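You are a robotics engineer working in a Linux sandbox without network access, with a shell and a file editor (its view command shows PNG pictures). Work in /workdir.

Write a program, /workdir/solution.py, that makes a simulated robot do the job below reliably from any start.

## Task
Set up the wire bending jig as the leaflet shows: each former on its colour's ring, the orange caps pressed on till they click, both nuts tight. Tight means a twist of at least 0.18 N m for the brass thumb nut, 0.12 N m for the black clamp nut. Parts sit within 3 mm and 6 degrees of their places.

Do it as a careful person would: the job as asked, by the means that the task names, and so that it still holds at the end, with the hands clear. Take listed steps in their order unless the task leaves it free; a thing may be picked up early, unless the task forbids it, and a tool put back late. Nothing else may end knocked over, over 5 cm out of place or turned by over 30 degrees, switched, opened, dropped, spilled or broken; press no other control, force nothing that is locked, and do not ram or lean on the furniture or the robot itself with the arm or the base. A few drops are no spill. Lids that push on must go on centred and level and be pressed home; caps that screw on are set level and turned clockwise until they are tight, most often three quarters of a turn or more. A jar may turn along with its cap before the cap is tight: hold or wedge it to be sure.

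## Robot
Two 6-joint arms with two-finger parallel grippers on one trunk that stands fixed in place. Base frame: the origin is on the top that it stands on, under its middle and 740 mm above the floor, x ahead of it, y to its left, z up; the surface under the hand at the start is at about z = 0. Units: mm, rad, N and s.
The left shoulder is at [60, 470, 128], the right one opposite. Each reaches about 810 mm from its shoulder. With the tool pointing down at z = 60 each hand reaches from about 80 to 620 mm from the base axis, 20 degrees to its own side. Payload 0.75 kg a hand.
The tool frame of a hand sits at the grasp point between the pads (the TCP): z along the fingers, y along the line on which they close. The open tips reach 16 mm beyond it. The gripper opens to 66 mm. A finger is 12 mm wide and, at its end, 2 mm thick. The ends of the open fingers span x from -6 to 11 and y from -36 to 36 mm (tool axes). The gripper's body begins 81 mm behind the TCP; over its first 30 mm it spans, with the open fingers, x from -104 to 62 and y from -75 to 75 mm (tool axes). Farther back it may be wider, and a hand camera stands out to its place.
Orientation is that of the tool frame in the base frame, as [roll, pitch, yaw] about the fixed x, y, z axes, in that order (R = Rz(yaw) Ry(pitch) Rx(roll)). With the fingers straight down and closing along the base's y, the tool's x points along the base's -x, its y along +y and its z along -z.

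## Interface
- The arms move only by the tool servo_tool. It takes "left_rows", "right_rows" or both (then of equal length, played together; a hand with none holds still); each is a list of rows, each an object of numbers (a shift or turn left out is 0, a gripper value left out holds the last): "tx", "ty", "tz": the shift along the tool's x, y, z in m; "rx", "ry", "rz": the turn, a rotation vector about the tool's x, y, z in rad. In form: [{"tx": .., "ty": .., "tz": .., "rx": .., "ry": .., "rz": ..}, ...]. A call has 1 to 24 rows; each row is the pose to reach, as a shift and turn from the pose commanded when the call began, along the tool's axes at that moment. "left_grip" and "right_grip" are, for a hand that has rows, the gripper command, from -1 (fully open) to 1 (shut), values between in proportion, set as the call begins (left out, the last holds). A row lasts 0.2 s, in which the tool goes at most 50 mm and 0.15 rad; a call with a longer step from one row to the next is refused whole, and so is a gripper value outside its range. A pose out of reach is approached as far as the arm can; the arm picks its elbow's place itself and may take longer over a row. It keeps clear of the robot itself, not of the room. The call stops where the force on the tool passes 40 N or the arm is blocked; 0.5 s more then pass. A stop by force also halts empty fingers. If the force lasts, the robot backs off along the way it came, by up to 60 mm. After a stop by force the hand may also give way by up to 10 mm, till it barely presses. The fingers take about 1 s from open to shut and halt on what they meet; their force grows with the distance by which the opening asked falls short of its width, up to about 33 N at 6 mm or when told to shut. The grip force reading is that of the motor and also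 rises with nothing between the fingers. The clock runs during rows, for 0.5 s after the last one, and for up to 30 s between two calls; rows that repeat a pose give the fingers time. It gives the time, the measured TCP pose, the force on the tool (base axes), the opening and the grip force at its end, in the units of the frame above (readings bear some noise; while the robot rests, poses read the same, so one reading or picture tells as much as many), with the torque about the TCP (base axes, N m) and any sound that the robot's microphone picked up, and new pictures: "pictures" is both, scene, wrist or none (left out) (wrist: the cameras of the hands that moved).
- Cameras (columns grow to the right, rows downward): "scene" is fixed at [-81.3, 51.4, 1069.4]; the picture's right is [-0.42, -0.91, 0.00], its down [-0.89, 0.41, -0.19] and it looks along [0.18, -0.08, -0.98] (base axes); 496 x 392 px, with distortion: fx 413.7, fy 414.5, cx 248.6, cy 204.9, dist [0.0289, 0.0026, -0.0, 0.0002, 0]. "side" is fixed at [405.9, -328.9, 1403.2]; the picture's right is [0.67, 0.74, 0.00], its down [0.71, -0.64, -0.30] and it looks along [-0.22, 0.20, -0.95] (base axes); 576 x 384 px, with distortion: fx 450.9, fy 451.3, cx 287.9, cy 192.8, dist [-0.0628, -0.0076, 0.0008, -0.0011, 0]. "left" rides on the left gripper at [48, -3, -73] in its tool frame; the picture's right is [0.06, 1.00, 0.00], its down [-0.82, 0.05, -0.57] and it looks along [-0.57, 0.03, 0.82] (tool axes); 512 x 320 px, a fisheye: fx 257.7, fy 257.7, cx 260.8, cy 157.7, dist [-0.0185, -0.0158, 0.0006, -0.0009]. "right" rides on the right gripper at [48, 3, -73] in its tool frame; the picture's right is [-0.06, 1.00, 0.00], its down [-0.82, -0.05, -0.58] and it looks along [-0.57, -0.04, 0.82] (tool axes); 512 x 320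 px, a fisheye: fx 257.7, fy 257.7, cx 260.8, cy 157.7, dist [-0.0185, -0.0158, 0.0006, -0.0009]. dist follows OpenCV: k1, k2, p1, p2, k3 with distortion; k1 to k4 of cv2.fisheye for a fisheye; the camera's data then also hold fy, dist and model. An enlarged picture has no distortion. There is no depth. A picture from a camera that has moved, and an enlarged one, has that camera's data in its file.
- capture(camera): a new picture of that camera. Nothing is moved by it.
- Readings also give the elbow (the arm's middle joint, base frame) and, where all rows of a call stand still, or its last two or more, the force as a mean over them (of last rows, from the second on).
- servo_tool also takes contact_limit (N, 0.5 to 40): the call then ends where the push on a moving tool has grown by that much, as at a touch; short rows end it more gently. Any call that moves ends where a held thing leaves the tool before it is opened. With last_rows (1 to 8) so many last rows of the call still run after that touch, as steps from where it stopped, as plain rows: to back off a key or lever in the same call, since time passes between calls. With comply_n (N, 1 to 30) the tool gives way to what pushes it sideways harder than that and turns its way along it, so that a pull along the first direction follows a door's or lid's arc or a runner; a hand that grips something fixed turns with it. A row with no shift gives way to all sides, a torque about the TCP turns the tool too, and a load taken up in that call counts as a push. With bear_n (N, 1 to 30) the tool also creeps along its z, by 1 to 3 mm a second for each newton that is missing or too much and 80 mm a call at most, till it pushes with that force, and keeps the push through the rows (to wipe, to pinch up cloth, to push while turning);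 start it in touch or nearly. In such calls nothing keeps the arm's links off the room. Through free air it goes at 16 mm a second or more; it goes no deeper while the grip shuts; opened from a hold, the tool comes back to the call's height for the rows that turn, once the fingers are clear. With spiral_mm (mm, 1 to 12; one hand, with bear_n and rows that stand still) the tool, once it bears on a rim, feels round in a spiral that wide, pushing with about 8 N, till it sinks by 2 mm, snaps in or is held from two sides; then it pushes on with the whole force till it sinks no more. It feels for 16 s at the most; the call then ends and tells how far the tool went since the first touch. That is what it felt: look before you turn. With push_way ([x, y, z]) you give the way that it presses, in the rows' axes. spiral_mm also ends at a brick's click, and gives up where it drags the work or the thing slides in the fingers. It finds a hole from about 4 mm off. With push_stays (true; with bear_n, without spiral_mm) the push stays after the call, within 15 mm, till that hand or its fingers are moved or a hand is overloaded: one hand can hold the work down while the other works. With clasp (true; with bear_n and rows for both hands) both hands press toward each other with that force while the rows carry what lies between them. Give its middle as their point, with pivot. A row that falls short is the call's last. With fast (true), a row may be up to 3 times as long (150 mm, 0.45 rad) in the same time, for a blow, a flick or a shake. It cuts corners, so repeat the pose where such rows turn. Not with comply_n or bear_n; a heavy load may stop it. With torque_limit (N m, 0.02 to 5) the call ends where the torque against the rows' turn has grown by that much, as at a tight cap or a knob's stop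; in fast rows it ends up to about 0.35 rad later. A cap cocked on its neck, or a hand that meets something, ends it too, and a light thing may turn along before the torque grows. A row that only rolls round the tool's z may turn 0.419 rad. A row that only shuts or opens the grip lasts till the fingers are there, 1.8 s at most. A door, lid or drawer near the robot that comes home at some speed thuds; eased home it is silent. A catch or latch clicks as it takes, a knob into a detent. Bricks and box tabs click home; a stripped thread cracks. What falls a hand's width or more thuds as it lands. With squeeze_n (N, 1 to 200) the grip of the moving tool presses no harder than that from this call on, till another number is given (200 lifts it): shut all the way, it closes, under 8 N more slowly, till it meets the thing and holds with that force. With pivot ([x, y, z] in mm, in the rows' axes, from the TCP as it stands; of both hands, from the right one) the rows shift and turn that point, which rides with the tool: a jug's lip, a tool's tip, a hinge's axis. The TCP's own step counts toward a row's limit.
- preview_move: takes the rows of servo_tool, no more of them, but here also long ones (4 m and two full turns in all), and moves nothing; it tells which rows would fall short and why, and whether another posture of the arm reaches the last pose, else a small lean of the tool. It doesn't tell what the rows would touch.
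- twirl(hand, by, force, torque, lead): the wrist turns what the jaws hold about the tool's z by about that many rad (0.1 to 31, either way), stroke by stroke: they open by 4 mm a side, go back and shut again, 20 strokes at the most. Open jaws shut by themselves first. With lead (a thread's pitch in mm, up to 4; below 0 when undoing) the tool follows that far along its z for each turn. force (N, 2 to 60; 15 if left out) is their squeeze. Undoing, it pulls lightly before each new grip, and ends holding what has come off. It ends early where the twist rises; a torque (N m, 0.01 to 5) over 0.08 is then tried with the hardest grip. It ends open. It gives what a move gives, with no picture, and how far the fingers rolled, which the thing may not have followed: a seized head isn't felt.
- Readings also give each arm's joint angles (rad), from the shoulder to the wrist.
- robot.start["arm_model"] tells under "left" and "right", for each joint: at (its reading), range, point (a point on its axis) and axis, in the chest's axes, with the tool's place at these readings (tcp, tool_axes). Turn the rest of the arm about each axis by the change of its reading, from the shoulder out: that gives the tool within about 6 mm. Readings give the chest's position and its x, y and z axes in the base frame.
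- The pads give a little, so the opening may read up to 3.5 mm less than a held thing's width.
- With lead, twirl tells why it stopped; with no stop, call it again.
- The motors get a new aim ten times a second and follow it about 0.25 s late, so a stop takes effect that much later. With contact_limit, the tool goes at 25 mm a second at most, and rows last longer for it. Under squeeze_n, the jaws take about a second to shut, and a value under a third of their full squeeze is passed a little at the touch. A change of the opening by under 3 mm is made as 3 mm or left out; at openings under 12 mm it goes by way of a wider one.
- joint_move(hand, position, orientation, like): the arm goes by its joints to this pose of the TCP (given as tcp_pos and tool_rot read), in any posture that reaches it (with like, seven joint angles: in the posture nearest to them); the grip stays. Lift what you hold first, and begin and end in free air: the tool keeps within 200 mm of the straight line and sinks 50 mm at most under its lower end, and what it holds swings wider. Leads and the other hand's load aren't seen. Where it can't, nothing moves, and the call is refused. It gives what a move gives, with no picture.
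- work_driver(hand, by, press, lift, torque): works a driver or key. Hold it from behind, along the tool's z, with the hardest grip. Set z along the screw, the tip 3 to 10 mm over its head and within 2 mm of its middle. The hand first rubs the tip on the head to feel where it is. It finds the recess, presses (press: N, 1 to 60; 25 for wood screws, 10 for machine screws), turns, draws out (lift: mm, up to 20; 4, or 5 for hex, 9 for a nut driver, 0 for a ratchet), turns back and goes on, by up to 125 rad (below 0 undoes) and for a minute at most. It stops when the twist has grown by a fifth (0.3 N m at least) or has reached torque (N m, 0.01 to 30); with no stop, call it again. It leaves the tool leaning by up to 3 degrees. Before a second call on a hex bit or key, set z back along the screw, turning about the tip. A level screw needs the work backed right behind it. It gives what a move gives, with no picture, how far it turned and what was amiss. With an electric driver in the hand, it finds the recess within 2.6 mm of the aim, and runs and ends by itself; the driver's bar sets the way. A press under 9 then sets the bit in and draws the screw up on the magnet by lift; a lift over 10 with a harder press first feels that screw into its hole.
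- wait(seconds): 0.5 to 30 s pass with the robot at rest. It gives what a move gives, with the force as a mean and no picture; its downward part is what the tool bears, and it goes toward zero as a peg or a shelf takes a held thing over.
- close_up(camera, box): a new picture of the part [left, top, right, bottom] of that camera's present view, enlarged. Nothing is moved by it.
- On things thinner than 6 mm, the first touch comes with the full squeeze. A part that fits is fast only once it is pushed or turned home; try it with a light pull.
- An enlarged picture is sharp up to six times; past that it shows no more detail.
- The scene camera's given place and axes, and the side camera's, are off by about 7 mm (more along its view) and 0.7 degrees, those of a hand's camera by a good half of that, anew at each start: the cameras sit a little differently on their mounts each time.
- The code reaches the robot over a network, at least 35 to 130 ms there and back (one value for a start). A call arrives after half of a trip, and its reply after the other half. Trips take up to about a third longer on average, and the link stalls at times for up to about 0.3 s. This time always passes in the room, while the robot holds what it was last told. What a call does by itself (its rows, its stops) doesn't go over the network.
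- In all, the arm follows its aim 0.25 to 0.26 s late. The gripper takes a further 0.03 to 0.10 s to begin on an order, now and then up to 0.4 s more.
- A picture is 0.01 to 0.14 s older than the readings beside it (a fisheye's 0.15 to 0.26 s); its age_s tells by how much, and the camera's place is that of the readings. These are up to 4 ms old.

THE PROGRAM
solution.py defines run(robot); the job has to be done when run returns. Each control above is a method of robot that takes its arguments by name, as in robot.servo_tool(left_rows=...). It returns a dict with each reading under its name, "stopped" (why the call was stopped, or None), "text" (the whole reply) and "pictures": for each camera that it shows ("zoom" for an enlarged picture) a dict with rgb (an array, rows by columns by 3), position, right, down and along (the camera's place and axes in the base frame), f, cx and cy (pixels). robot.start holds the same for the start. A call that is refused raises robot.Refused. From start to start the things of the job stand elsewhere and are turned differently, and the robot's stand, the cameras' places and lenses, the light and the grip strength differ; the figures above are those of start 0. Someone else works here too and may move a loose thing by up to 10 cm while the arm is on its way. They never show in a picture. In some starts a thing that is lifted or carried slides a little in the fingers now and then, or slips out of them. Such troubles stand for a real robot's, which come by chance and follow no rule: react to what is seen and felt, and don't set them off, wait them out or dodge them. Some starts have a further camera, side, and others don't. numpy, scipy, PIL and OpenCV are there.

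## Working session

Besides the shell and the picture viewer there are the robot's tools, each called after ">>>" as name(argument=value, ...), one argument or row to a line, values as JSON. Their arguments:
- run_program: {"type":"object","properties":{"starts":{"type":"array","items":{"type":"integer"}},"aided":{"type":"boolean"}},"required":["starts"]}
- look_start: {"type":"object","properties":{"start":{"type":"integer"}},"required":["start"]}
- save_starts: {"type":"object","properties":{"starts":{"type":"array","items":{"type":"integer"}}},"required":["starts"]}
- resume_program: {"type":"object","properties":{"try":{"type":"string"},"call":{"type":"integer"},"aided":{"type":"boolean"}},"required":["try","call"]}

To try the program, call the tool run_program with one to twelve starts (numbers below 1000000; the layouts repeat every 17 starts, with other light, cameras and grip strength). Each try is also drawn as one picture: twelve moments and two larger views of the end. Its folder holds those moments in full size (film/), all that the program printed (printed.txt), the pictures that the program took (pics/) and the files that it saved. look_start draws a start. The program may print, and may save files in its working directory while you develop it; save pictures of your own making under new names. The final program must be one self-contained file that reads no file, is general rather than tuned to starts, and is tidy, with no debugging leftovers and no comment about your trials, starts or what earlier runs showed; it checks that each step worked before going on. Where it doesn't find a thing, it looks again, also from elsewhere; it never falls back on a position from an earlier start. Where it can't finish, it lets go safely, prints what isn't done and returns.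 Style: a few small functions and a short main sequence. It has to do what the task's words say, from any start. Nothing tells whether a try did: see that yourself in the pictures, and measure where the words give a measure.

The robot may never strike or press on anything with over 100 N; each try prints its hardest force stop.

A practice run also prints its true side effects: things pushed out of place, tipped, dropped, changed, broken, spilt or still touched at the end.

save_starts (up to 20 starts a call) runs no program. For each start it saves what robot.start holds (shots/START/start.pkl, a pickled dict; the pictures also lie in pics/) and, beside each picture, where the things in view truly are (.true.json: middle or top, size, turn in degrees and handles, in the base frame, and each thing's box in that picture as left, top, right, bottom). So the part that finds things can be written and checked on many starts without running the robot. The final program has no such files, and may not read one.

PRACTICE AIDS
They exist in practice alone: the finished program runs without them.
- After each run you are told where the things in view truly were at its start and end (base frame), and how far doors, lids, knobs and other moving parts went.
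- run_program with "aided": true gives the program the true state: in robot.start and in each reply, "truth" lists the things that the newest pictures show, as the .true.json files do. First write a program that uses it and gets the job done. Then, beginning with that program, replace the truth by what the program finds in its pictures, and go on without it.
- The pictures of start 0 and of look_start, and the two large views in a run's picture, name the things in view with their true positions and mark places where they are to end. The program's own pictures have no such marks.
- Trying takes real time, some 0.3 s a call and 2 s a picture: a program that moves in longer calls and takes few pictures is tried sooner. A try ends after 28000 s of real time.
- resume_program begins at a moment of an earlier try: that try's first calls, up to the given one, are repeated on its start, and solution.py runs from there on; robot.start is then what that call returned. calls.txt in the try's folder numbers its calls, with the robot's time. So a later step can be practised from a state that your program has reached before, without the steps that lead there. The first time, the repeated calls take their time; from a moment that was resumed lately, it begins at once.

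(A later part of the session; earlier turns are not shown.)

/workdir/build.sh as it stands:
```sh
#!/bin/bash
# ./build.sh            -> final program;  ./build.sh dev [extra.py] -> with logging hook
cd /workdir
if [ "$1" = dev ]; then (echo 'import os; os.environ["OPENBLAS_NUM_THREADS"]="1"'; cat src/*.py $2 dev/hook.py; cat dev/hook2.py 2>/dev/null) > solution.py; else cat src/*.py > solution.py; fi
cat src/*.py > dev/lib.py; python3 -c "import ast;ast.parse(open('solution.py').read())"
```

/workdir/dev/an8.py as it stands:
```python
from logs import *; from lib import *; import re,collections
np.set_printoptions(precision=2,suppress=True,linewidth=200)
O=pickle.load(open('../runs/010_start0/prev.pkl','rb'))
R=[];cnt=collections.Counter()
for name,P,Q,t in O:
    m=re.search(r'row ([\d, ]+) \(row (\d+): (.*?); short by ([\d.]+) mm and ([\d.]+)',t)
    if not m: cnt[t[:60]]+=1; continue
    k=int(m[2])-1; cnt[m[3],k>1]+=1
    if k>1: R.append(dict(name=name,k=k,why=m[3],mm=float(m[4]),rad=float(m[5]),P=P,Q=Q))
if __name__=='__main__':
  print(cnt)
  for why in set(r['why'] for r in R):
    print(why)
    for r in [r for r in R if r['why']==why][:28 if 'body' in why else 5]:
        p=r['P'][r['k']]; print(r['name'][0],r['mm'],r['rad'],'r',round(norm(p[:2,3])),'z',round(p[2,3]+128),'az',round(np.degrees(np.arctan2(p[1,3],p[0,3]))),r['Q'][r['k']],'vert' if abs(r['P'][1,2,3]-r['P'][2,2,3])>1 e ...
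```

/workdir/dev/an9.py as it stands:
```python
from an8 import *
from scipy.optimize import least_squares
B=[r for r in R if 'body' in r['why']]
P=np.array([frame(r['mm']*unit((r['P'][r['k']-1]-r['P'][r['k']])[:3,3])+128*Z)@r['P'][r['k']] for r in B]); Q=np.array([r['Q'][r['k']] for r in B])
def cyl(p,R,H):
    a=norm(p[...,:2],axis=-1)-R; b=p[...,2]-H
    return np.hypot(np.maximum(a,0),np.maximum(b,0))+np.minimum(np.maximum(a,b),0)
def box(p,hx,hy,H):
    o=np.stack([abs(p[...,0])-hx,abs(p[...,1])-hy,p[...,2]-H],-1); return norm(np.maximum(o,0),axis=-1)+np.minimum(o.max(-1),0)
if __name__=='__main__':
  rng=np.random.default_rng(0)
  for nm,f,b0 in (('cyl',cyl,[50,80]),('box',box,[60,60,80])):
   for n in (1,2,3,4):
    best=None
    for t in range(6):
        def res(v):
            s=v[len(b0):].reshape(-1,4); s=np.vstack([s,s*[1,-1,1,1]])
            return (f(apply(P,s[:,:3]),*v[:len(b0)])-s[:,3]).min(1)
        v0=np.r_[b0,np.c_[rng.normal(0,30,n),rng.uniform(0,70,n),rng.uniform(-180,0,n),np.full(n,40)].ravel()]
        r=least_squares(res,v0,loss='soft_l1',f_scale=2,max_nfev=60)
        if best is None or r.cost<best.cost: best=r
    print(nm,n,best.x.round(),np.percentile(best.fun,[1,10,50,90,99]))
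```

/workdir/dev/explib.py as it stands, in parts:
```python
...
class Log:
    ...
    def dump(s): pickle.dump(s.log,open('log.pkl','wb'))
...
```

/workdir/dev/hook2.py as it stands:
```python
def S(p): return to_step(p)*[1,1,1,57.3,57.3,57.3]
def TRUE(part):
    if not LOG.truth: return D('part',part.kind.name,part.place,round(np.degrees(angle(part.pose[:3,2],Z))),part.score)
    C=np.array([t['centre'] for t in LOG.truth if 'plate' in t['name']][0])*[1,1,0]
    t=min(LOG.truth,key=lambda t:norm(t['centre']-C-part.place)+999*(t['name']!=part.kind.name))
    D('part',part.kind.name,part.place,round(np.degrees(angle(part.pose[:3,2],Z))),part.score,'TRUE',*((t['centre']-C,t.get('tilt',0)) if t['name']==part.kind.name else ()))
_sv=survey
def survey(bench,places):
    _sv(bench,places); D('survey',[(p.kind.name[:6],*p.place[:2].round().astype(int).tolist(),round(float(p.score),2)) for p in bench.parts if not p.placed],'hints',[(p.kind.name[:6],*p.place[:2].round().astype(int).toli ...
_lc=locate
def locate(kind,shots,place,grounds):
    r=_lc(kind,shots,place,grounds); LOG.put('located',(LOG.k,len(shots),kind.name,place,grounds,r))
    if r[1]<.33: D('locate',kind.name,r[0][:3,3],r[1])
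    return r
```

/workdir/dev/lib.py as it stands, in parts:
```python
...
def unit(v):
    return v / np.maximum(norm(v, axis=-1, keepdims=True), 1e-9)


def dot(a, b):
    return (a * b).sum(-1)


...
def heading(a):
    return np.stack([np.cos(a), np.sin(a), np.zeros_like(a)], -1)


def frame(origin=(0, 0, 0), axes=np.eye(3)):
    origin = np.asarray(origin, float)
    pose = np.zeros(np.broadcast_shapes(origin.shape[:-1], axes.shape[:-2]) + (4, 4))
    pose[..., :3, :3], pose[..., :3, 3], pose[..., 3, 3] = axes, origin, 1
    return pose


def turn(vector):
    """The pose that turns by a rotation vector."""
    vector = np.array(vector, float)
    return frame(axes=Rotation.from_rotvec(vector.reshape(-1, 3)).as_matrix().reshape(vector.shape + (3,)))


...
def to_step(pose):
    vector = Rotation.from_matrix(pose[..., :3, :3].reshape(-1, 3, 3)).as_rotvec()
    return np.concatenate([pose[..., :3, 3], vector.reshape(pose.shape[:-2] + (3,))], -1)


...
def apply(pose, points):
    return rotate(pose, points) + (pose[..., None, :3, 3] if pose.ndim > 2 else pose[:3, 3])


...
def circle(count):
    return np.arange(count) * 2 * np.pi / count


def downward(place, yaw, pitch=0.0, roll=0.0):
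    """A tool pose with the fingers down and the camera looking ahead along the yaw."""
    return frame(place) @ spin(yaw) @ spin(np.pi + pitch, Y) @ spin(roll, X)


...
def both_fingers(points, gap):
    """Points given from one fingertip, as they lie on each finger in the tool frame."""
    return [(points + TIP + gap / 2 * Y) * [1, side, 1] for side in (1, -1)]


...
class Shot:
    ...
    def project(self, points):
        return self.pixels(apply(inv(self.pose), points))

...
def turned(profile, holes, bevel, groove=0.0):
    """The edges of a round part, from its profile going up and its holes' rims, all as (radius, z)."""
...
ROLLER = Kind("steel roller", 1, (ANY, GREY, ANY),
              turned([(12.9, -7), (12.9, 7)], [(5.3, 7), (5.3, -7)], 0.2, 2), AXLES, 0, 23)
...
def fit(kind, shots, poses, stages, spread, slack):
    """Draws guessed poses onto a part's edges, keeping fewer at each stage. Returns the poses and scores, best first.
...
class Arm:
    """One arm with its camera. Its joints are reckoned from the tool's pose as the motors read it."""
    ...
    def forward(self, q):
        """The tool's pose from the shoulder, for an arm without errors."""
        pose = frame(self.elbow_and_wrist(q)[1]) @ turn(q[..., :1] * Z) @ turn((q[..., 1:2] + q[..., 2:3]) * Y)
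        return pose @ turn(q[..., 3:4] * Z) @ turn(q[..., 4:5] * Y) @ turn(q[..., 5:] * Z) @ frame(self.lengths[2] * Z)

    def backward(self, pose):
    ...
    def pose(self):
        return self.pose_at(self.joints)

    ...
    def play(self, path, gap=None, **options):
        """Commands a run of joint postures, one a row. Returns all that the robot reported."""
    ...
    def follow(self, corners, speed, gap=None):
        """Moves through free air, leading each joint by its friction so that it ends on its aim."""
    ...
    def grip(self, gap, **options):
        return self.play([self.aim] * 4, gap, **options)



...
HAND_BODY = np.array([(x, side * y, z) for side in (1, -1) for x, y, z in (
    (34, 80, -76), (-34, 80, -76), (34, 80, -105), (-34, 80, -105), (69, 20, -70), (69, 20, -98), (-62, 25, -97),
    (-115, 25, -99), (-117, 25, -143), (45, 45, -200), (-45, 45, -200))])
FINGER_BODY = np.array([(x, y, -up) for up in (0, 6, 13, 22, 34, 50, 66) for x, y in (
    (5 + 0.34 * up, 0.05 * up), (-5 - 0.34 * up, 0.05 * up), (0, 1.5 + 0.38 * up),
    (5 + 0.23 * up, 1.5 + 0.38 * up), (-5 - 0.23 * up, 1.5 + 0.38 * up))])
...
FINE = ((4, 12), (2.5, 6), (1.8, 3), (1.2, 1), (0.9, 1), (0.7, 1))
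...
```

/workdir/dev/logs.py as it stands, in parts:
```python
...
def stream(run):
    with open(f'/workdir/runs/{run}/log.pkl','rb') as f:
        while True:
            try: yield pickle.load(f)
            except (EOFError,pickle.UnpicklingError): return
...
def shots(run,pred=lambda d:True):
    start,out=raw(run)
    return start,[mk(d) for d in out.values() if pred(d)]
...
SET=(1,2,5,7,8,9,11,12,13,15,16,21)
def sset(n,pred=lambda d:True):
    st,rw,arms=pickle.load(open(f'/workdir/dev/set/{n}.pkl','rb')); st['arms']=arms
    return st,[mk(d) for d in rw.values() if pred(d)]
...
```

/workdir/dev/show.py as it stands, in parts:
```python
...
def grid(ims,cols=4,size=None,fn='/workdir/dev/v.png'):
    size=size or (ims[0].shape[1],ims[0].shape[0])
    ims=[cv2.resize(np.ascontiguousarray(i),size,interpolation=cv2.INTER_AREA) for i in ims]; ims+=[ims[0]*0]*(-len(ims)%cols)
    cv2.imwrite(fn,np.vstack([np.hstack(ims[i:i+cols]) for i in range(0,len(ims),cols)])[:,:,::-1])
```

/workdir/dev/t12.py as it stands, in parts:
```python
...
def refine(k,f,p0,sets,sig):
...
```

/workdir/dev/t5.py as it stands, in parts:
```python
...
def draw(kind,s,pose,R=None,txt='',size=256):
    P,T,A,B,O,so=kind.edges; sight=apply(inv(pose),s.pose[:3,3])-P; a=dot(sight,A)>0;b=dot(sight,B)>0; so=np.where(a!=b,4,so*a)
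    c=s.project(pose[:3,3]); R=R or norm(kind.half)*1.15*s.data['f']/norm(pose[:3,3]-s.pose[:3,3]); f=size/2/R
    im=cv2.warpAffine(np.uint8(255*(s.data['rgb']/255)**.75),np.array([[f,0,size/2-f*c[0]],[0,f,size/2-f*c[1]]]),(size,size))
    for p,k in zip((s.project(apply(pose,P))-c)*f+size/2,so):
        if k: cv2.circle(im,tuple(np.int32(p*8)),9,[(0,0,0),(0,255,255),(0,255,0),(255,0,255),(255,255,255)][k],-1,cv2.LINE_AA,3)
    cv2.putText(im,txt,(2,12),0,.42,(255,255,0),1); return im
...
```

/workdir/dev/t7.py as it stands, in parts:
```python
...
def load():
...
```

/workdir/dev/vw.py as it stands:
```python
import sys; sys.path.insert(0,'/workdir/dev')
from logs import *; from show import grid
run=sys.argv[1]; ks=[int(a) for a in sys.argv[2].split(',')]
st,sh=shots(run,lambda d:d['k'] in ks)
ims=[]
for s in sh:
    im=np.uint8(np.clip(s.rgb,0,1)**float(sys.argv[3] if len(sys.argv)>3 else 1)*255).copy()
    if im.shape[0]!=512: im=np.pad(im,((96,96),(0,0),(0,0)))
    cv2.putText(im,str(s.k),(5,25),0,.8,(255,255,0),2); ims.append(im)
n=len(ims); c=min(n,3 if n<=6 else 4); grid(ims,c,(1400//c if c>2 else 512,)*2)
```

```bash
cd /workdir/dev && cat > an10.py <<'E'
from an9 import *
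# features: real geometry distances
def hull():
    f=np.vstack(both_fingers(FINGER_BODY,66.)); return f
F=apply(P,hull()); 
rail=np.array([(x,y,z) for x in(-30,0,30) for y in np.linspace(-75,75,7) for z in(-81,-100)]); cam=np.array([(x,y,z) for x in(42,64) for y in(-18,18) for z in(-73,-95)]); br=np.array([(x,y,z) for x in(-62,-112) for y in(-21,21) for z in(-101,-140)])
az=np.degrees(np.arctan2(P[:,1,3],P[:,0,3])); r=norm(P[:,:2,3],axis=1); out=unit(P[:,:3,3]*[1,1,0]); lean=np.degrees(np.arcsin(dot(P[:,:3,2],out))); side=np.degrees(np.arcsin(dot(P[:,:3,2],np.cross(Z,out))))
yaw=np.degrees(np.arctan2(dot(-P[:,:3,0],np.cross(Z,out)),dot(-P[:,:3,0],out)))
sel=np.flatnonzero((P[:,2,3]<45)&(abs(side)<9)); 
for i in sel[np.argsort(lean[sel])][::2]:
    print(B[i]['name'][0],f"r{r[i]:4.0f} z{P[i,2,3]:4.0f} az{az[i]:4.0f} lean{lean[i]:4.0f} yaw{yaw[i]:5.0f} | fing {cyl(F[i],100,10).min():4.0f} {cyl(F[i],0,80).min():4.0f}",*[f"{cyl(apply(P[i],b),0,80).min():4.0f}" for b in(rail,cam,br)],Q[i][1:3])
E
OPENBLAS_NUM_THREADS=1 python3 an10.py
```

```text
l r 132 z  24 az  -5 lean -43 yaw  139 | fing   14  108  155  204  161 [0.33 2.23]
r r 151 z  38 az  23 lean -42 yaw  -95 | fing   42  115  166  197  214 [0.31 2.15]
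r r 105 z  -2 az  35 lean -41 yaw  -13 | fing  -11   89  134  105  217 [0.32 2.38]
l r 144 z  11 az -12 lean -41 yaw  -75 | fing   14  107  143  172  220 [0.35 2.22]
r r 144 z  43 az   3 lean -39 yaw -100 | fing   42  108  154  190  201 [0.22 2.21]
l r 140 z -12 az -48 lean -37 yaw   61 | fing    6  106  129  153  223 [0.4  2.26]
r r 135 z  24 az  34 lean -36 yaw   33 | fing   19  111  149  132  236 [0.21 2.3 ]
r r 142 z -14 az  12 lean -35 yaw   60 | fing    7  107  127  148  224 [0.36 2.28]
r r 152 z  33 az  25 lean -34 yaw  -98 | fing   32  115  148  189  200 [0.21 2.23]
r r 146 z  23 az   9 lean -32 yaw   54 | fing   20  112  138  148  230 [0.19 2.29]
r r 148 z  19 az  49 lean -31 yaw   92 | fing   16  110  135  180  191 [0.2 2.3]
l r 117 z  16 az -40 lean -30 yaw  -14 | fing    3  103  131  101  219 [0.1  2.42]
r r 151 z  32 az  15 lean -29 yaw  -85 | fing   28  113  140  177  202 [0.16 2.26]
l r 132 z  23 az -29 lean -29 yaw -142 | fing   14  110  130  193  131 [0.11 2.35]
r r 147 z  32 az   2 lean -25 yaw   84 | fing   23  109  128  167  193 [0.07 2.34]
r r 156 z  11 az  42 lean -21 yaw  -56 | fing   21  118  119  144  219 [0.12 2.36]
r r 148 z  27 az  -4 lean -21 yaw  -79 | fing   18  109  116  158  191 [0.02 2.38]
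r r 158 z  -4 az  46 lean -20 yaw -109 | fing   21  117  112  187  165 [0.15 2.39]
r r 145 z  19 az   8 lean -20 yaw   37 | fing   18  118  124  116  223 [0.02 2.4 ]
r r 158 z  28 az  29 lean -19 yaw  -66 | fing   24  115  119  150  213 [0.08 2.34]
r r 147 z  35 az  36 lean -18 yaw  -45 | fing   22  114  123  126  221 [-0.04  2.39]
l r 157 z  29 az -31 lean -16 yaw   56 | fing   25  114  117  138  218 [-0.03  2.39]
r r 149 z -12 az  19 lean -15 yaw   -7 | fing   36  134  141  106  235 [0.09 2.48]
r r 162 z  40 az  28 lean -14 yaw   81 | fing   33  117  121  164  200 [0.   2.35]
r r 166 z   1 az  36 lean -12 yaw   79 | fing   25  116  108  160  195 [0.07 2.42]
l r 135 z  37 az -44 lean -10 yaw   20 | fing   24  108  120   93  213 [-0.23  2.49]
l r 170 z   3 az -17 lean  -9 yaw  115 | fing   30  118  105  191  149 [0.08 2.42]
l r 150 z  25 az -51 lean  -8 yaw  139 | fing   26  111  104  186  106 [-0.17  2.5 ]
r r 177 z   1 az  48 lean  -7 yaw  106 | fing   35  122  109  184  166 [0.02 2.45]
r r 157 z   1 az  35 lean  -6 yaw  -19 | fing   36  124  125  100  222 [-0.05  2.52]
l r 123 z  38 az -39 lean  -5 yaw   -5 | fing   21  101  108   75  201 [-0.37  2.57]
r r 137 z  45 az  25 lean  -5 yaw   20 | fing   28  105  117   89  210 [-0.24  2.52]
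r r 145 z  42 az  15 lean  -4 yaw  -35 | fing   30  102  104  100  206 [-0.28  2.51]
r r 183 z  -3 az   9 lean  -2 yaw   90 | fing   37  126  112  171  183 [-0.   2.5]
r r 177 z  15 az  22 lean  -1 yaw  107 | fing   36  116  100  180  155 [-0.11  2.49]
r r 176 z  35 az  44 lean   1 yaw   80 | fing   41  114  105  159  183 [-0.15  2.46]
r r 169 z  43 az  26 lean   2 yaw  130 | fing   47  114  102  189  124 [-0.2   2.49]
r r 166 z  30 az  44 lean   2 yaw  -31 | fing   44  119  111  104  216 [-0.25  2.53]
r r 179 z  43 az  23 lean   3 yaw   66 | fing   47  114  103  145  204 [-0.25  2.48]
l r 166 z  -0 az -50 lean   3 yaw   28 | fing   34  122  118   97  215 [-0.13  2.59]
r r 192 z   7 az  49 lean   4 yaw  -98 | fing   44  128  109  183  166 [-0.09  2.52]
r r 158 z  19 az  14 lean   5 yaw   12 | fing   41  119  118   85  211 [-0.2  2.6]
l r 163 z  22 az -22 lean   8 yaw   -7 | fing   50  124  121   87  214 [-0.21  2.62]
l r 190 z   5 az -41 lean  10 yaw   -7 | fing   63  153  145  111  237 [-0.15  2.59]
r r 185 z   9 az  -1 lean  12 yaw   18 | fing   53  139  129  101  223 [-0.2   2.61]
r r 206 z   2 az   9 lean  14 yaw -124 | fing   46  138  106  197  129 [-0.1   2.58]
l r 174 z  18 az -51 lean  15 yaw  -47 | fing   31  108   85  100  191 [-0.33  2.66]
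r r 192 z   3 az  33 lean  16 yaw  -20 | fing   51  140  125  102  217 [-0.21  2.67]
r r 189 z  25 az  11 lean  17 yaw  -18 | fing   62  138  125   99  219 [-0.33  2.64]
r r 238 z   9 az  38 lean  18 yaw -148 | fing   90  183  153  238  105 [-0.09  2.55]
r r 193 z  43 az  31 lean  19 yaw -124 | fing   59  122   93  185  122 [-0.43  2.62]
l r 216 z  -2 az -48 lean  19 yaw   93 | fing   46  144  113  174  168 [-0.11  2.64]
r r 220 z  22 az  14 lean  22 yaw  102 | fing   56  144  110  182  160 [-0.21  2.61]
r r 215 z  -2 az   2 lean  24 yaw   99 | fing   39  138  102  176  142 [-0.13  2.7 ]
r r 204 z  10 az  40 lean  25 yaw  -21 | fing   56  150  132  104  214 [-0.25  2.73]
r r 216 z  -9 az  -0 lean  26 yaw  -61 | fing   39  139  103  136  188 [-0.1   2.73]
r r 222 z  -5 az  39 lean  26 yaw -129 | fing   52  151  113  198  106 [-0.09  2.7 ]
```

```bash
cd /workdir/dev && cat > an11.py <<'E'
from an9 import *
s0=np.array([(2,36,10,15),(0,42,-15,20),(0,48,-45,30),(0,55,-90,35),(53,0,-84,25),(-87,0,-120,35)],float)
def parts(v):
    s=v[3:].reshape(-1,4); 
    return np.minimum(*[cyl(apply(P,s[:,:3]*[1,k,1]),v[0]-v[2],v[1]-v[2])-v[2]-s[:,3] for k in(1,-1)])
v0=np.r_[100,100,30,s0.ravel()]
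r=least_squares(lambda v:np.r_[parts(v).min(1),(v-v0)*.1],v0,loss='soft_l1',f_scale=2)
print(r.x[:3],r.x[3:].reshape(-1,4).round(),np.percentile(r.fun[:len(P)],[1,10,50,90,99]),np.bincount(parts(r.x).argmin(1)))
f=r.fun[:len(P)]; az=np.degrees(np.arctan2(P[:,1,3],P[:,0,3]))
for i in np.argsort(-abs(f))[:12]: print(B[i]['name'][0],round(f[i]),parts(r.x)[i].round(),P[i,:3,3].round(),round(az[i]),Q[i],B[i]['mm'])
for a in range(-50,50,10): print(a,np.median(f[(az>a)&(az<a+10)]).round(1),end='; ')
# simple model with existing point sets
pts=np.vstack([HAND_BODY,*both_fingers(FINGER_BODY,66.)]); W=apply(P,pts)
r=least_squares(lambda v:(cyl(W,v[0]-v[2],v[1]-v[2])-v[2]).min(1),[110,110,30],loss='soft_l1',f_scale=2); print('\nsimple',r.x,np.percentile(r.fun,[1,10,50,90,99]))
E
OPENBLAS_NUM_THREADS=1 python3 an11.py; python3 - <<'E'
import pickle,glob,json,numpy as np
for n in range(17):
    T={}
    for f in glob.glob(f'/workdir/shots/{n}/pics/*.true.json'):
        d=json.load(open(f)); d=d if isinstance(d,list) else d.get('things',d)
        for t in d: T[t['name'],tuple(t.get('centre',t.get('top',[0,0,0])))]=t
    o=[]
    for (nm,c),t in T.items():
        r=np.hypot(c[0]-60,abs(c[1])-470)
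        if r<200: o.append(f"{nm[:12]} r{r:.0f} t{t.get('tilt',0)}")
    print(n,o)
E
```

```text
[ 93.64 104.88  56.82] [[   2.   36.   10.   15.]
 [   2.   32.   -0.   30.]
 [  -1.   38.  -42.   49.]
 [  -4.   49.  -86.   53.]
 [  74.  -13.  -83.    8.]
 [-116.   15. -123.   26.]] [-18.43  -8.44   0.01   6.71  32.69] [  0 218 168  73  30   7]
r 78 [ 85.  78.  93. 127. 128. 253.] [ 76.  25. 213.] 18 [ 1.93 -0.8   2.27 -0.48  2.09  2.26] 4.0
r 73 [ 80.  73.  88. 122. 205. 142.] [ 70.   9. 205.] 7 [-1.26 -0.78  2.26  0.39  2.01  0.97] 7.0
r 62 [ 67.  62.  76. 109. 194. 144.] [ 72.  38. 200.] 28 [-0.9  -0.93  2.32  0.44  1.92  0.85] 13.0
r 42 [ 48.  42.  51.  80. 115. 201.] [ 73.  74. 183.] 45 [ 2.21 -0.89  2.39 -0.56  1.86  2.63] 8.0
r 33 [ 44.  33.  40.  71.  71. 203.] [ 98.  16. 153.] 9 [-1.28 -0.89  2.5   0.53  1.79 -1.54] 11.0
r 33 [ 44.  33.  42.  74.  69. 202.] [ 79.  70. 146.] 41 [-0.46 -0.89  2.48  0.51  1.66 -1.45] 4.0
r 29 [ 35.  29.  45.  82.  97. 203.] [ 89.  21. 160.] 13 [ 1.26 -0.73  2.39 -0.41  1.73  2.05] 7.0
r 29 [ 33.  29.  46.  80. 146. 167.] [ 70.  -6. 172.] -5 [ 1.02 -0.89  2.36 -0.33  1.81 -0.12] 8.0
l 27 [ 34.  27.  47.  86. 106. 197.] [ 55. -46. 155.] -39 [-1.44 -0.96  2.42  0.25  1.65 -1.03] 13.0
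r 24 [ 37.  28.  24.  46. 153.  76.] [126. -11. 141.] -5 [-0.5  -1.03  2.53  0.27  1.24 -2.97] 10.0
r -22 [-13. -22. -10.  22.  30. 152.] [94. 50.  7.] 28 [ 0.76  0.3   2.38 -0.14  1.22  0.19] 14.0
r -21 [-13. -21. -10.  19.  21. 153.] [ 82.  70. -14.] 40 [0.56 0.4  2.34 0.08 1.13 0.07] 4.0
-50 2.1; -40 0.4; -30 -2.4; -20 0.3; -10 -1.9; 0 -0.0; 10 0.3; 20 1.2; 30 -0.3; 40 0.9; 
simple [115.   124.    92.61] [-20.99 -12.42   0.17  10.94  36.83]
0 ['steel roller r182 t26', 'steel roller r132 t0', 'blue former r163 t33']
1 ['steel roller r185 t29', 'slotted wire r178 t0']
2 []
3 ['yellow forme r197 t0']
4 ['steel roller r165 t0', 'orange axle  r186 t0']
5 ['steel roller r157 t30', 'orange axle  r183 t0']
6 []
7 ['slotted wire r175 t0', 'orange axle  r184 t0']
8 ['steel roller r146 t0', 'yellow forme r160 t0', 'orange axle  r183 t0']
9 ['slotted wire r153 t90', 'orange axle  r182 t90']
10 []
11 ['slotted wire r123 t90', 'orange axle  r183 t0', 'orange axle  r124 t90']
12 []
13 []
14 ['orange axle  r183 t0', 'orange axle  r150 t0']
15 []
16 []
```

```bash
cd /workdir/dev && cat > an12.py <<'E'
from an9 import *
print(np.histogram([r['mm'] for r in B],np.arange(2,18))[0])
sel=P[:,2,3]<100; P=P[sel]; Q=Q[sel]; nm=np.array([r['name'] for r in B])[sel]; mm=np.array([r['mm'] for r in B])[sel]; vert=np.array([abs(r['P'][1,2,3]-r['P'][2,2,3])>1 for r in B])[sel]
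rng=np.random.default_rng(1)
s0=np.array([(2,36,10,15),(0,48,-45,30),(0,55,-90,35),(53,0,-84,25),(-87,0,-120,35),(0,0,-130,40)],float)
def parts(v):
    s=v[6:].reshape(-1,4); 
    return np.minimum(*[cyl(apply(P,s[:,:3]*[1,k,1])-[v[3],0,0],v[0]-v[2],v[1]-v[2])-v[2]-s[:,3] for k in(1,-1)])
best=None
for t in range(8):
    v0=np.r_[100,100,30,0,0,0,s0.ravel()]+rng.normal(0,10,6+s0.size)
    r=least_squares(lambda v:np.r_[parts(v).min(1)+v[4]*(mm-8)/10,(v-v0)*.02],v0,loss='soft_l1',f_scale=2,max_nfev=80)
    if best is None or r.cost<best.cost: best=r
r=best; f=r.fun[:len(P)]
print(r.x[:6],r.x[6:].reshape(-1,4).round(),np.percentile(f,[1,10,50,90,99]),np.bincount(parts(r.x).argmin(1)))
print(f[vert].mean(),f[vert].std(),f[~vert].mean(),f[~vert].std(),f[nm=='left'].mean(),f[nm=='right'].mean())
for j in range(6): print(j,np.corrcoef(Q[:,j],f)[0,1].round(2),end=' ')
for k in(1,2,3): print(np.corrcoef(np.sin(k*Q[:,5]),f)[0,1].round(2),np.corrcoef(np.cos(k*Q[:,5]),f)[0,1].round(2))
E
OPENBLAS_NUM_THREADS=1 python3 an12.py
```

```text
[ 0  1 55 31 43 58 59 25 47 43 47 55 32  0  0]
[113.16  92.4   10.16  -0.84   1.33   6.63] [[   4.   36.    2.    8.]
 [   0.   38.  -49.   28.]
 [  -5.   52.  -91.   27.]
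 [  54.    0.  -87.    8.]
 [ -97.  -18. -110.   10.]
 [  11.   -8. -145.   43.]] [-14.76  -5.24   0.06   4.25   7.49] [143 146  65  27   7   1]
0.15152733405680238 3.1777393784588233 -0.5484757717528194 4.61233881094773 -0.7884687937298321 -0.23085288291631012
0 0.02 1 -0.11 2 -0.06 3 0.03 4 0.03 5 -0.01 -0.0 -0.13
-0.02 -0.05
-0.07 -0.09
```

```bash
cd /workdir/dev
cat > vh.py <<'E'
from logs import *; from lib import *; from show import grid; from t5 import draw,K
run=sys.argv[1]; H={d[0]:d for kind,n,tag,d in stream(run) if kind=='held'}
ks=[int(a) for a in sys.argv[2].split(',')] if len(sys.argv)>2 else list(H)
st,sh=shots(run,lambda d:d['k'] in ks); ims=[]
for s in sh:
    s.pose=s.mount; ims.append(draw(K[H[s.k][1]],s,H[s.k][2],txt=str(s.k),size=280))
grid(ims,5)
E
python3 vh.py 009_start0 49,50,65,66,80,87,98,99,109,116,129,130,137,143,144
```

```text
(no output)
```

View /workdir/dev/v.png

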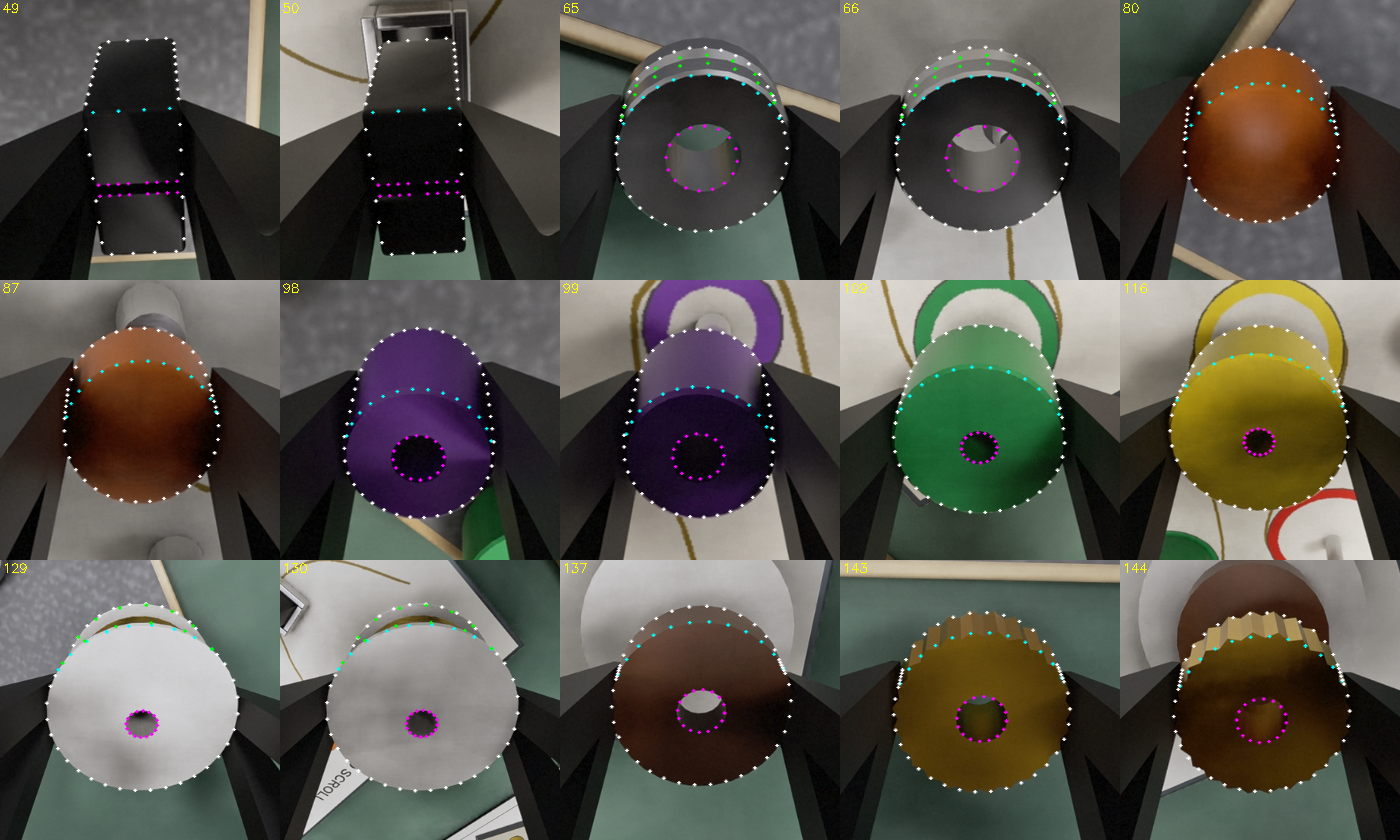

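```bash
cd /workdir && python3 dev/vw.py 009_start0 62,63,64,65,66,68 0.8
```

```text
(no output)
```

View /workdir/dev/v.png

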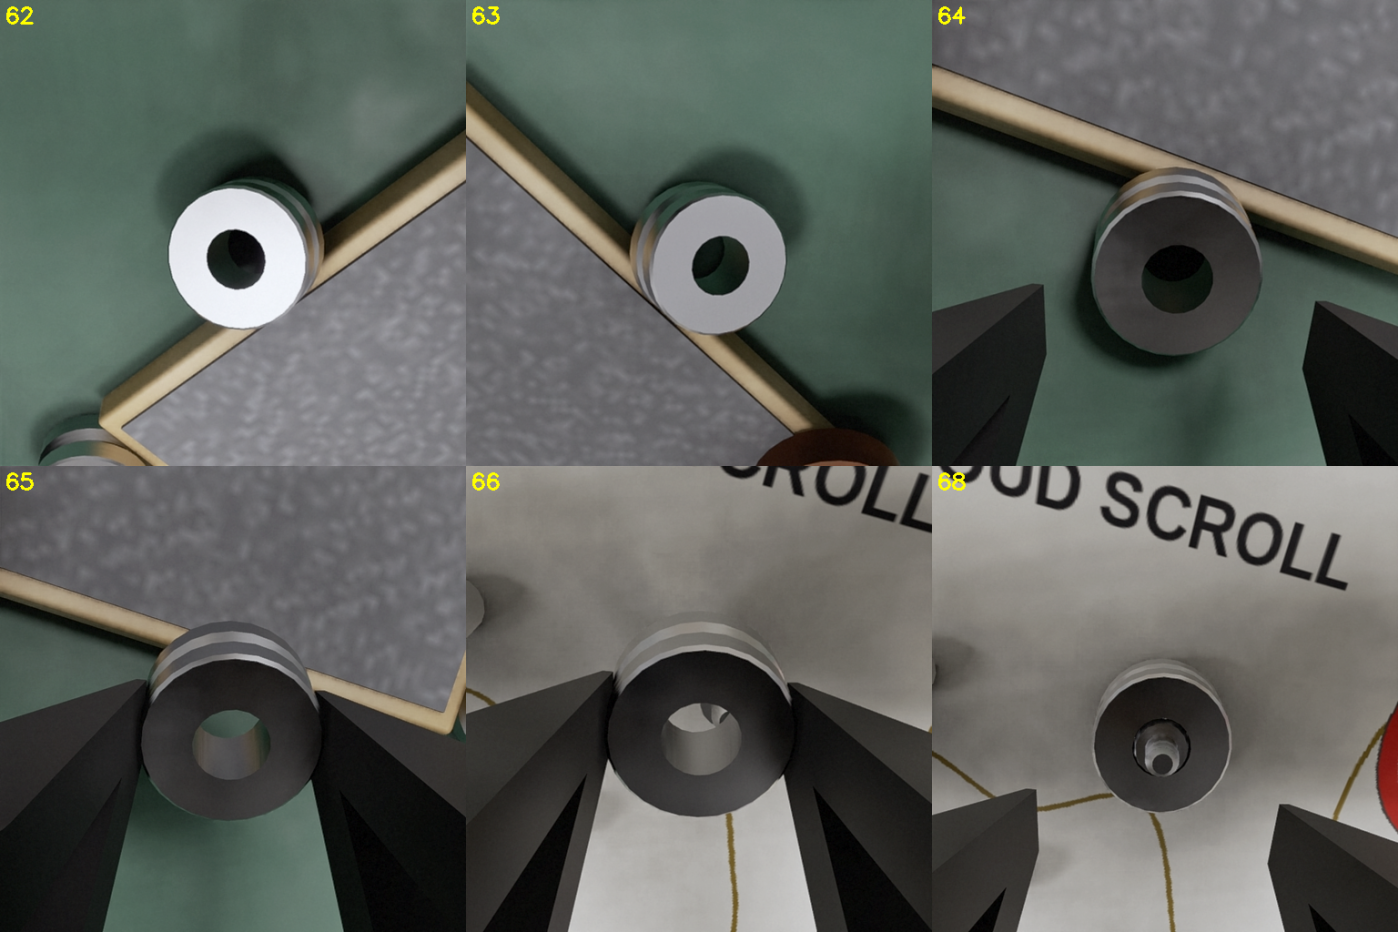

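```bash
cd /workdir/dev && cat > t13.py <<'E'
from logs import *; from lib import *; from show import grid; from t5 import draw,K
np.set_printoptions(precision=2,suppress=True,linewidth=200)
run='009_start0'; H={d[0]:d for kind,n,tag,d in stream(run) if kind=='held'}
st,sh=shots(run,lambda d:d['k'] in (65,66)); ims=[]
k=ROLLER; k.edges=turned([(12.9,-7),(12.9,7)],[(5.3,7),(5.3,-7)],0.2,3.5)
for s in sh:
    s.pose=s.mount
    for t in (-2,0,2,4,6):
        P=H[65][3]; P=frame(P[:3,3])@turn(np.radians(t)*Y)@frame(-P[:3,3])@P
        (P,),(sc,)=fit(k,[s],P[None],FINE,[3,.3,3,.001,.001,.001],.01); print(s.k,t,sc.round(3),(P-H[65][3])[:3,3])
        if t in(0,4):
            im=draw(k,s,P,size=700); c=s.project(P[:3,3]); f=350/(norm(k.half)*1.15*s.data['f']/norm(P[:3,3]-s.pose[:3,3]))
            for p in (s.project(apply(P,5.3*heading(circle(24))-7*Z))-c)*f+350: cv2.circle(im,tuple(np.int32(p)),2,(255,0,0),-1)
            ims.append(im[50:500])
grid(ims,2)
E
python3 t13.py
```

```text
65 -2 0.25 [-1.67  0.12  1.09]
65 0 0.241 [-1.07  0.13  0.32]
65 2 0.261 [-0.38  0.13 -0.62]
65 4 0.264 [ 0.1   0.1  -1.26]
65 6 0.233 [-0.15  0.09 -0.9 ]
66 -2 0.278 [-1.88  0.15  1.49]
66 0 0.279 [-1.14  0.14  0.44]
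66 2 0.29 [-0.48  0.1  -0.54]
66 4 0.279 [ 0.3   0.05 -1.69]
66 6 0.241 [ 1.05  0.02 -2.78]
```

View /workdir/dev/v.png

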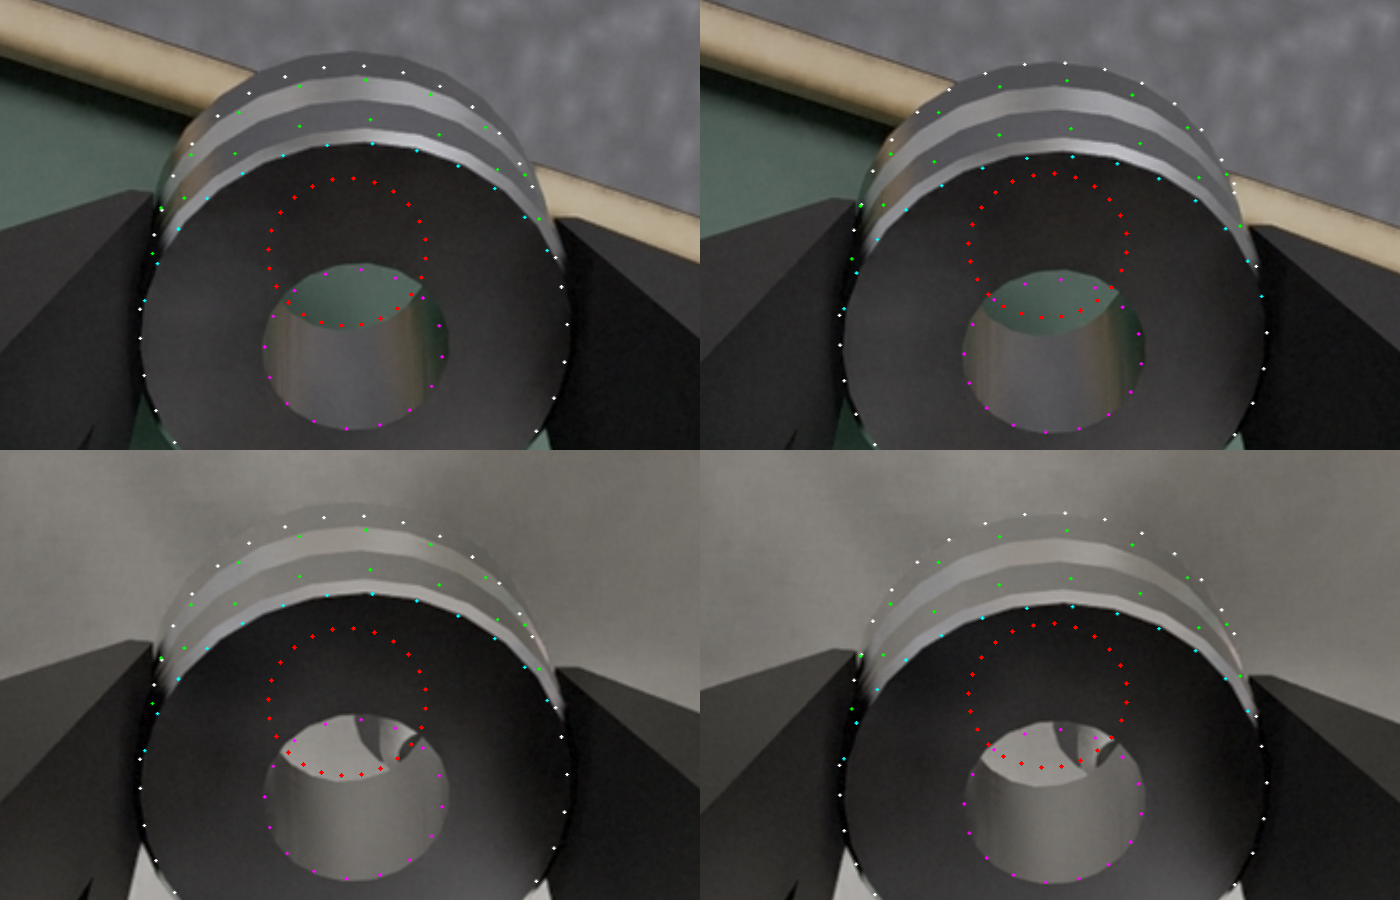

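```bash
cd /workdir/dev && cat > t14.py <<'E'
from t12 import *
fits=pickle.load(open('fits.pkl','rb')); name=ROLLER.name; sets=[]
for n in SET:
    st,sh=sset(n,lambda d:d['tag']==name)
    for a,b in list(zip(sh[::2],sh[1::2]))[:1]:
        x=[x for x in fits if x[0]==n and x[1]==a.k][0]
        if not x[7]: sets.append([[a,b],frame(a.place,x[3][:3,:3]) if x[6] else frame(a.place),.3 if x[6] else .005])
f=lambda r,h,t,c,o,g:turned([(t,-h),(r,c-h),(r,h-c),(t,h)],[(o,h),(o,-h)],0,g)
refine(ROLLER,f,[13,7,12.3,1.1,5.3,2],sets,[.5,.02,.5,.02,.3,.5])
E
OPENBLAS_NUM_THREADS=1 python3 t14.py | head -1; sed -i 's/k.edges=turned(.*/k.edges=turned([(12.3,-7),(13.1,-5.9),(13.1,5.9),(12.3,7)],[(5.3,7),(5.3,-7)],0,2)/' t13.py; python3 t13.py
```

```text
[12.62  7.   12.5   1.1   5.21  1.99] [0.04 0.02 0.02 0.02 0.02 0.08] [0.47 0.44 0.39 0.42 0.43 0.46 0.38 0.41 0.43 0.44 0.33 0.47]
65 -2 0.293 [-0.56  0.11 -0.62]
65 0 0.346 [ 0.03  0.06 -1.42]
65 2 0.28 [ 0.3   0.02 -1.74]
65 4 0.195 [ 0.43  0.01 -1.9 ]
65 6 0.15 [ 0.44  0.04 -1.84]
66 -2 0.339 [-0.72  0.14 -0.4 ]
66 0 0.378 [-0.05  0.09 -1.39]
66 2 0.337 [ 0.7   0.04 -2.49]
66 4 0.298 [ 1.48 -0.02 -3.61]
66 6 0.251 [ 2.12 -0.07 -4.42]
```

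```bash
cd /workdir/dev && cat > an13.py <<'E'
from logs import *; from lib import *
from an9 import cyl
np.set_printoptions(precision=0,suppress=True,linewidth=200)
for kind,n,tag,d in stream(sys.argv[1]):
    if kind=='call' and 'would meet' in d[2]['text']:
        r=d[2]; nm='left' if 'left_rows' in d[1] else 'right'
        P=frame(np.array(r[nm+'_tcp_pos'])-[60,470 if nm=='left' else -470,0],Rotation.from_euler('xyz',r[nm+'_tool_rot']).as_matrix())
        o=[]
        for g in (66,r[nm+'_finger_gap']):
            s=np.array([(4,g/2+3,2,8),(0,g/2+5,-49,28),(-5,52,-91,27),(54,0,-87,8),(-97,18,-110,10),(11,0,-145,43)])
            o.append(np.minimum(*[cyl(apply(P,s[:,:3]*[1,k,1]),103,82)-10-s[:,3] for k in(1,-1)]))
        print(n,P[:3,3],g,*o)
E
python3 an13.py 009_start0 | awk 'NR%2==1'
```

```text
247 [145. -11.  90.] 65.5 [ -2.  19.  59.  81. 140. 104.] [ -2.  20.  59.  81. 140. 104.]
311 [124. -70.  53.] 35.8 [  3.   2.  39.  49. 135.  75.] [  8.   5.  39.  49. 135.  75.]
313 [124. -70.  53.] 35.8 [  3.   2.  38.  49. 135.  75.] [  8.   5.  38.  49. 135.  75.]
315 [124. -70.  53.] 35.8 [  3.   1.  38.  48. 135.  75.] [  8.   5.  38.  48. 135.  75.]
327 [124. -70.  53.] 35.6 [  3.   1.  38.  48. 135.  74.] [  8.   5.  38.  48. 135.  74.]
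329 [124. -69.  52.] 35.6 [  3.   1.  37.  48. 135.  74.] [  8.   4.  37.  48. 135.  74.]
331 [124. -69.  52.] 35.6 [  3.   1.  38.  48. 135.  74.] [  8.   5.  38.  48. 135.  74.]
446 [165.  30.  47.] 35.0 [ 15.  -5.   3.  48. 112.  56.] [ 28.   6.   3.  48. 112.  56.]
448 [165.  30.  47.] 35.0 [ 15.  -5.   3.  48. 112.  56.] [ 27.   6.   3.  48. 112.  56.]
450 [165.  30.  47.] 35.0 [ 15.  -6.   3.  48. 112.  56.] [ 27.   6.   3.  48. 112.  56.]
```

```bash
cd /workdir && cat > dev/exp_prev.py <<'E'

def run(robot):
    import re
    out=[]; rng=np.random.default_rng(1); name='right'
    a=Arm(robot,name)
    for gap in (20,40):
        a.grip(gap)
        # anchor the command on the measured pose
        a.play([a.aim+[0,0,.01,0,0,0],a.aim+[0,0,.05,0,0,0],a.aim+[0,0,-.05,0,0,0]],contact_limit=0.5); print(a.reply['stopped'])
        P0=a.forward(a.joints)
        for i in range(130):
            az=-a.side*rng.uniform(.1,.8); yaw=rng.uniform(-2.7,2.7); lean=rng.uniform(-.2,1.05); side=rng.normal(0,.35)
            R=turn(az*Z)@turn([side,lean,0])@downward([0,0,0],yaw)
            z=rng.uniform(-10,55)-128; A=260*heading(az)+z*Z; B=60*heading(az)+z*Z
            for stage in (0,1):
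                poses=np.array([frame(250*heading(az)+z*Z)@R]+[frame(p)@R for p in np.linspace(A,B,23)])
                steps=to_step(inv(P0)@poses)/np.repeat([1000,1],3)
                t=robot.robot.preview_move(**{name+'_rows':[dict(zip(("tx","ty","tz","rx","ry","rz"),s.tolist())) for s in steps]})
                m=re.search(r"\(row (\d+): the arm would meet",t['text'])
                if not m or int(m[1])<4: break
                k=int(m[1])-1; A,B=poses[k-2][:3,3],poses[k][:3,3]
                if stage: out.append((gap,poses,a.backward(poses),t['text']))
    _pk.dump(out,open('prev.pkl','wb'))
E
./build.sh dev dev/exp_prev.py
```

```text
(no output)
```

>>> run_program(
  starts=[0],
  aided=true,
)

```text
start 0: the program ran to its end; ended at 26 s after 516 calls; force stops 0; side effects: none; picture: runs/011_start0/film.png
truly, at the start (base frame, mm): wire jig plate middle [230.0, -5.0, 35.0], turned -90.0 degrees; gold wire spool middle [370.0, 379.0, 22.0], turned -62.0 degrees; brown brake disc middle [296.0, 397.0, 15.0], turned -146.0 degrees; steel roller middle [234.0, 417.0, 12.0], turned 124.0 degrees; steel roller middle [167.0, 393.0, 7.0], turned 76.0 degrees; steel roller middle [262.0, 245.0, 17.0], turned -90.0 degrees; red former middle [347.0, -226.0, 20.0], turned 59.0 degrees; yellow former middle [381.0, -357.0, 10.0], turned 42.0 degrees; green former middle [341.0, -288.0, 20.0], turned -15.0 degrees; blue former middle [217.0, -427.0, 15.0], turned -29.0 degrees; purple former middle [320.0, -338.0, 20.0], turned -136.0 degrees; slotted wire guide middle [209.0, -282.0, 26.0], turned 2.0 degrees; brass thumb nut middle [376.0, 249.0, 8.0], turned 53.0 degrees; orange axle cap middle [376.0, 191.0, 8.0], turned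 57.0 degrees; orange axle cap middle [316.0, 207.0, 18.0], turned -76.0 degrees; orange axle cap middle [210.0, 245.0, 18.0], turned -90.0 degrees
truly, at the end (base frame, mm): wire jig plate middle [230.0, -5.0, 35.0], turned -90.0 degrees; gold wire spool middle [370.0, 379.0, 22.0], turned -62.0 degrees; brown brake disc middle [296.0, 397.0, 15.0], turned -146.0 degrees; steel roller middle [234.0, 417.0, 12.0], turned 124.0 degrees; steel roller middle [167.0, 393.0, 7.0], turned 76.0 degrees; steel roller middle [262.0, 245.0, 17.0], turned -90.0 degrees; red former middle [347.0, -226.0, 20.0], turned 59.0 degrees; yellow former middle [381.0, -357.0, 10.0], turned 42.0 degrees; green former middle [341.0, -288.0, 20.0], turned -15.0 degrees; blue former middle [217.0, -427.0, 15.0], turned -29.0 degrees; purple former middle [320.0, -338.0, 20.0], turned -136.0 degrees; slotted wire guide middle [209.0, -282.0, 26.0], turned 2.0 degrees; brass thumb nut middle [376.0, 249.0, 8.0], turned 53.0 degrees; orange axle cap middle [376.0, 191.0, 8.0], turned 57.0 degrees; orange axle cap middle [316.0, 207.0, 18.0], turned -76.0 degrees; orange axle cap middle [210.0, 245.0, 18.0], turned -90.0 degrees
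stopped in row 2 (right hand): the force on the tool changed by as much as was asked; the commanded pose now lies on the row's line, as far along as the tool got
stopped in row 2 (right hand): the force on the tool changed by as much as was asked; the commanded pose now lies on the row's line, as far along as the tool got
real 97 cpu 2 pics 0
```

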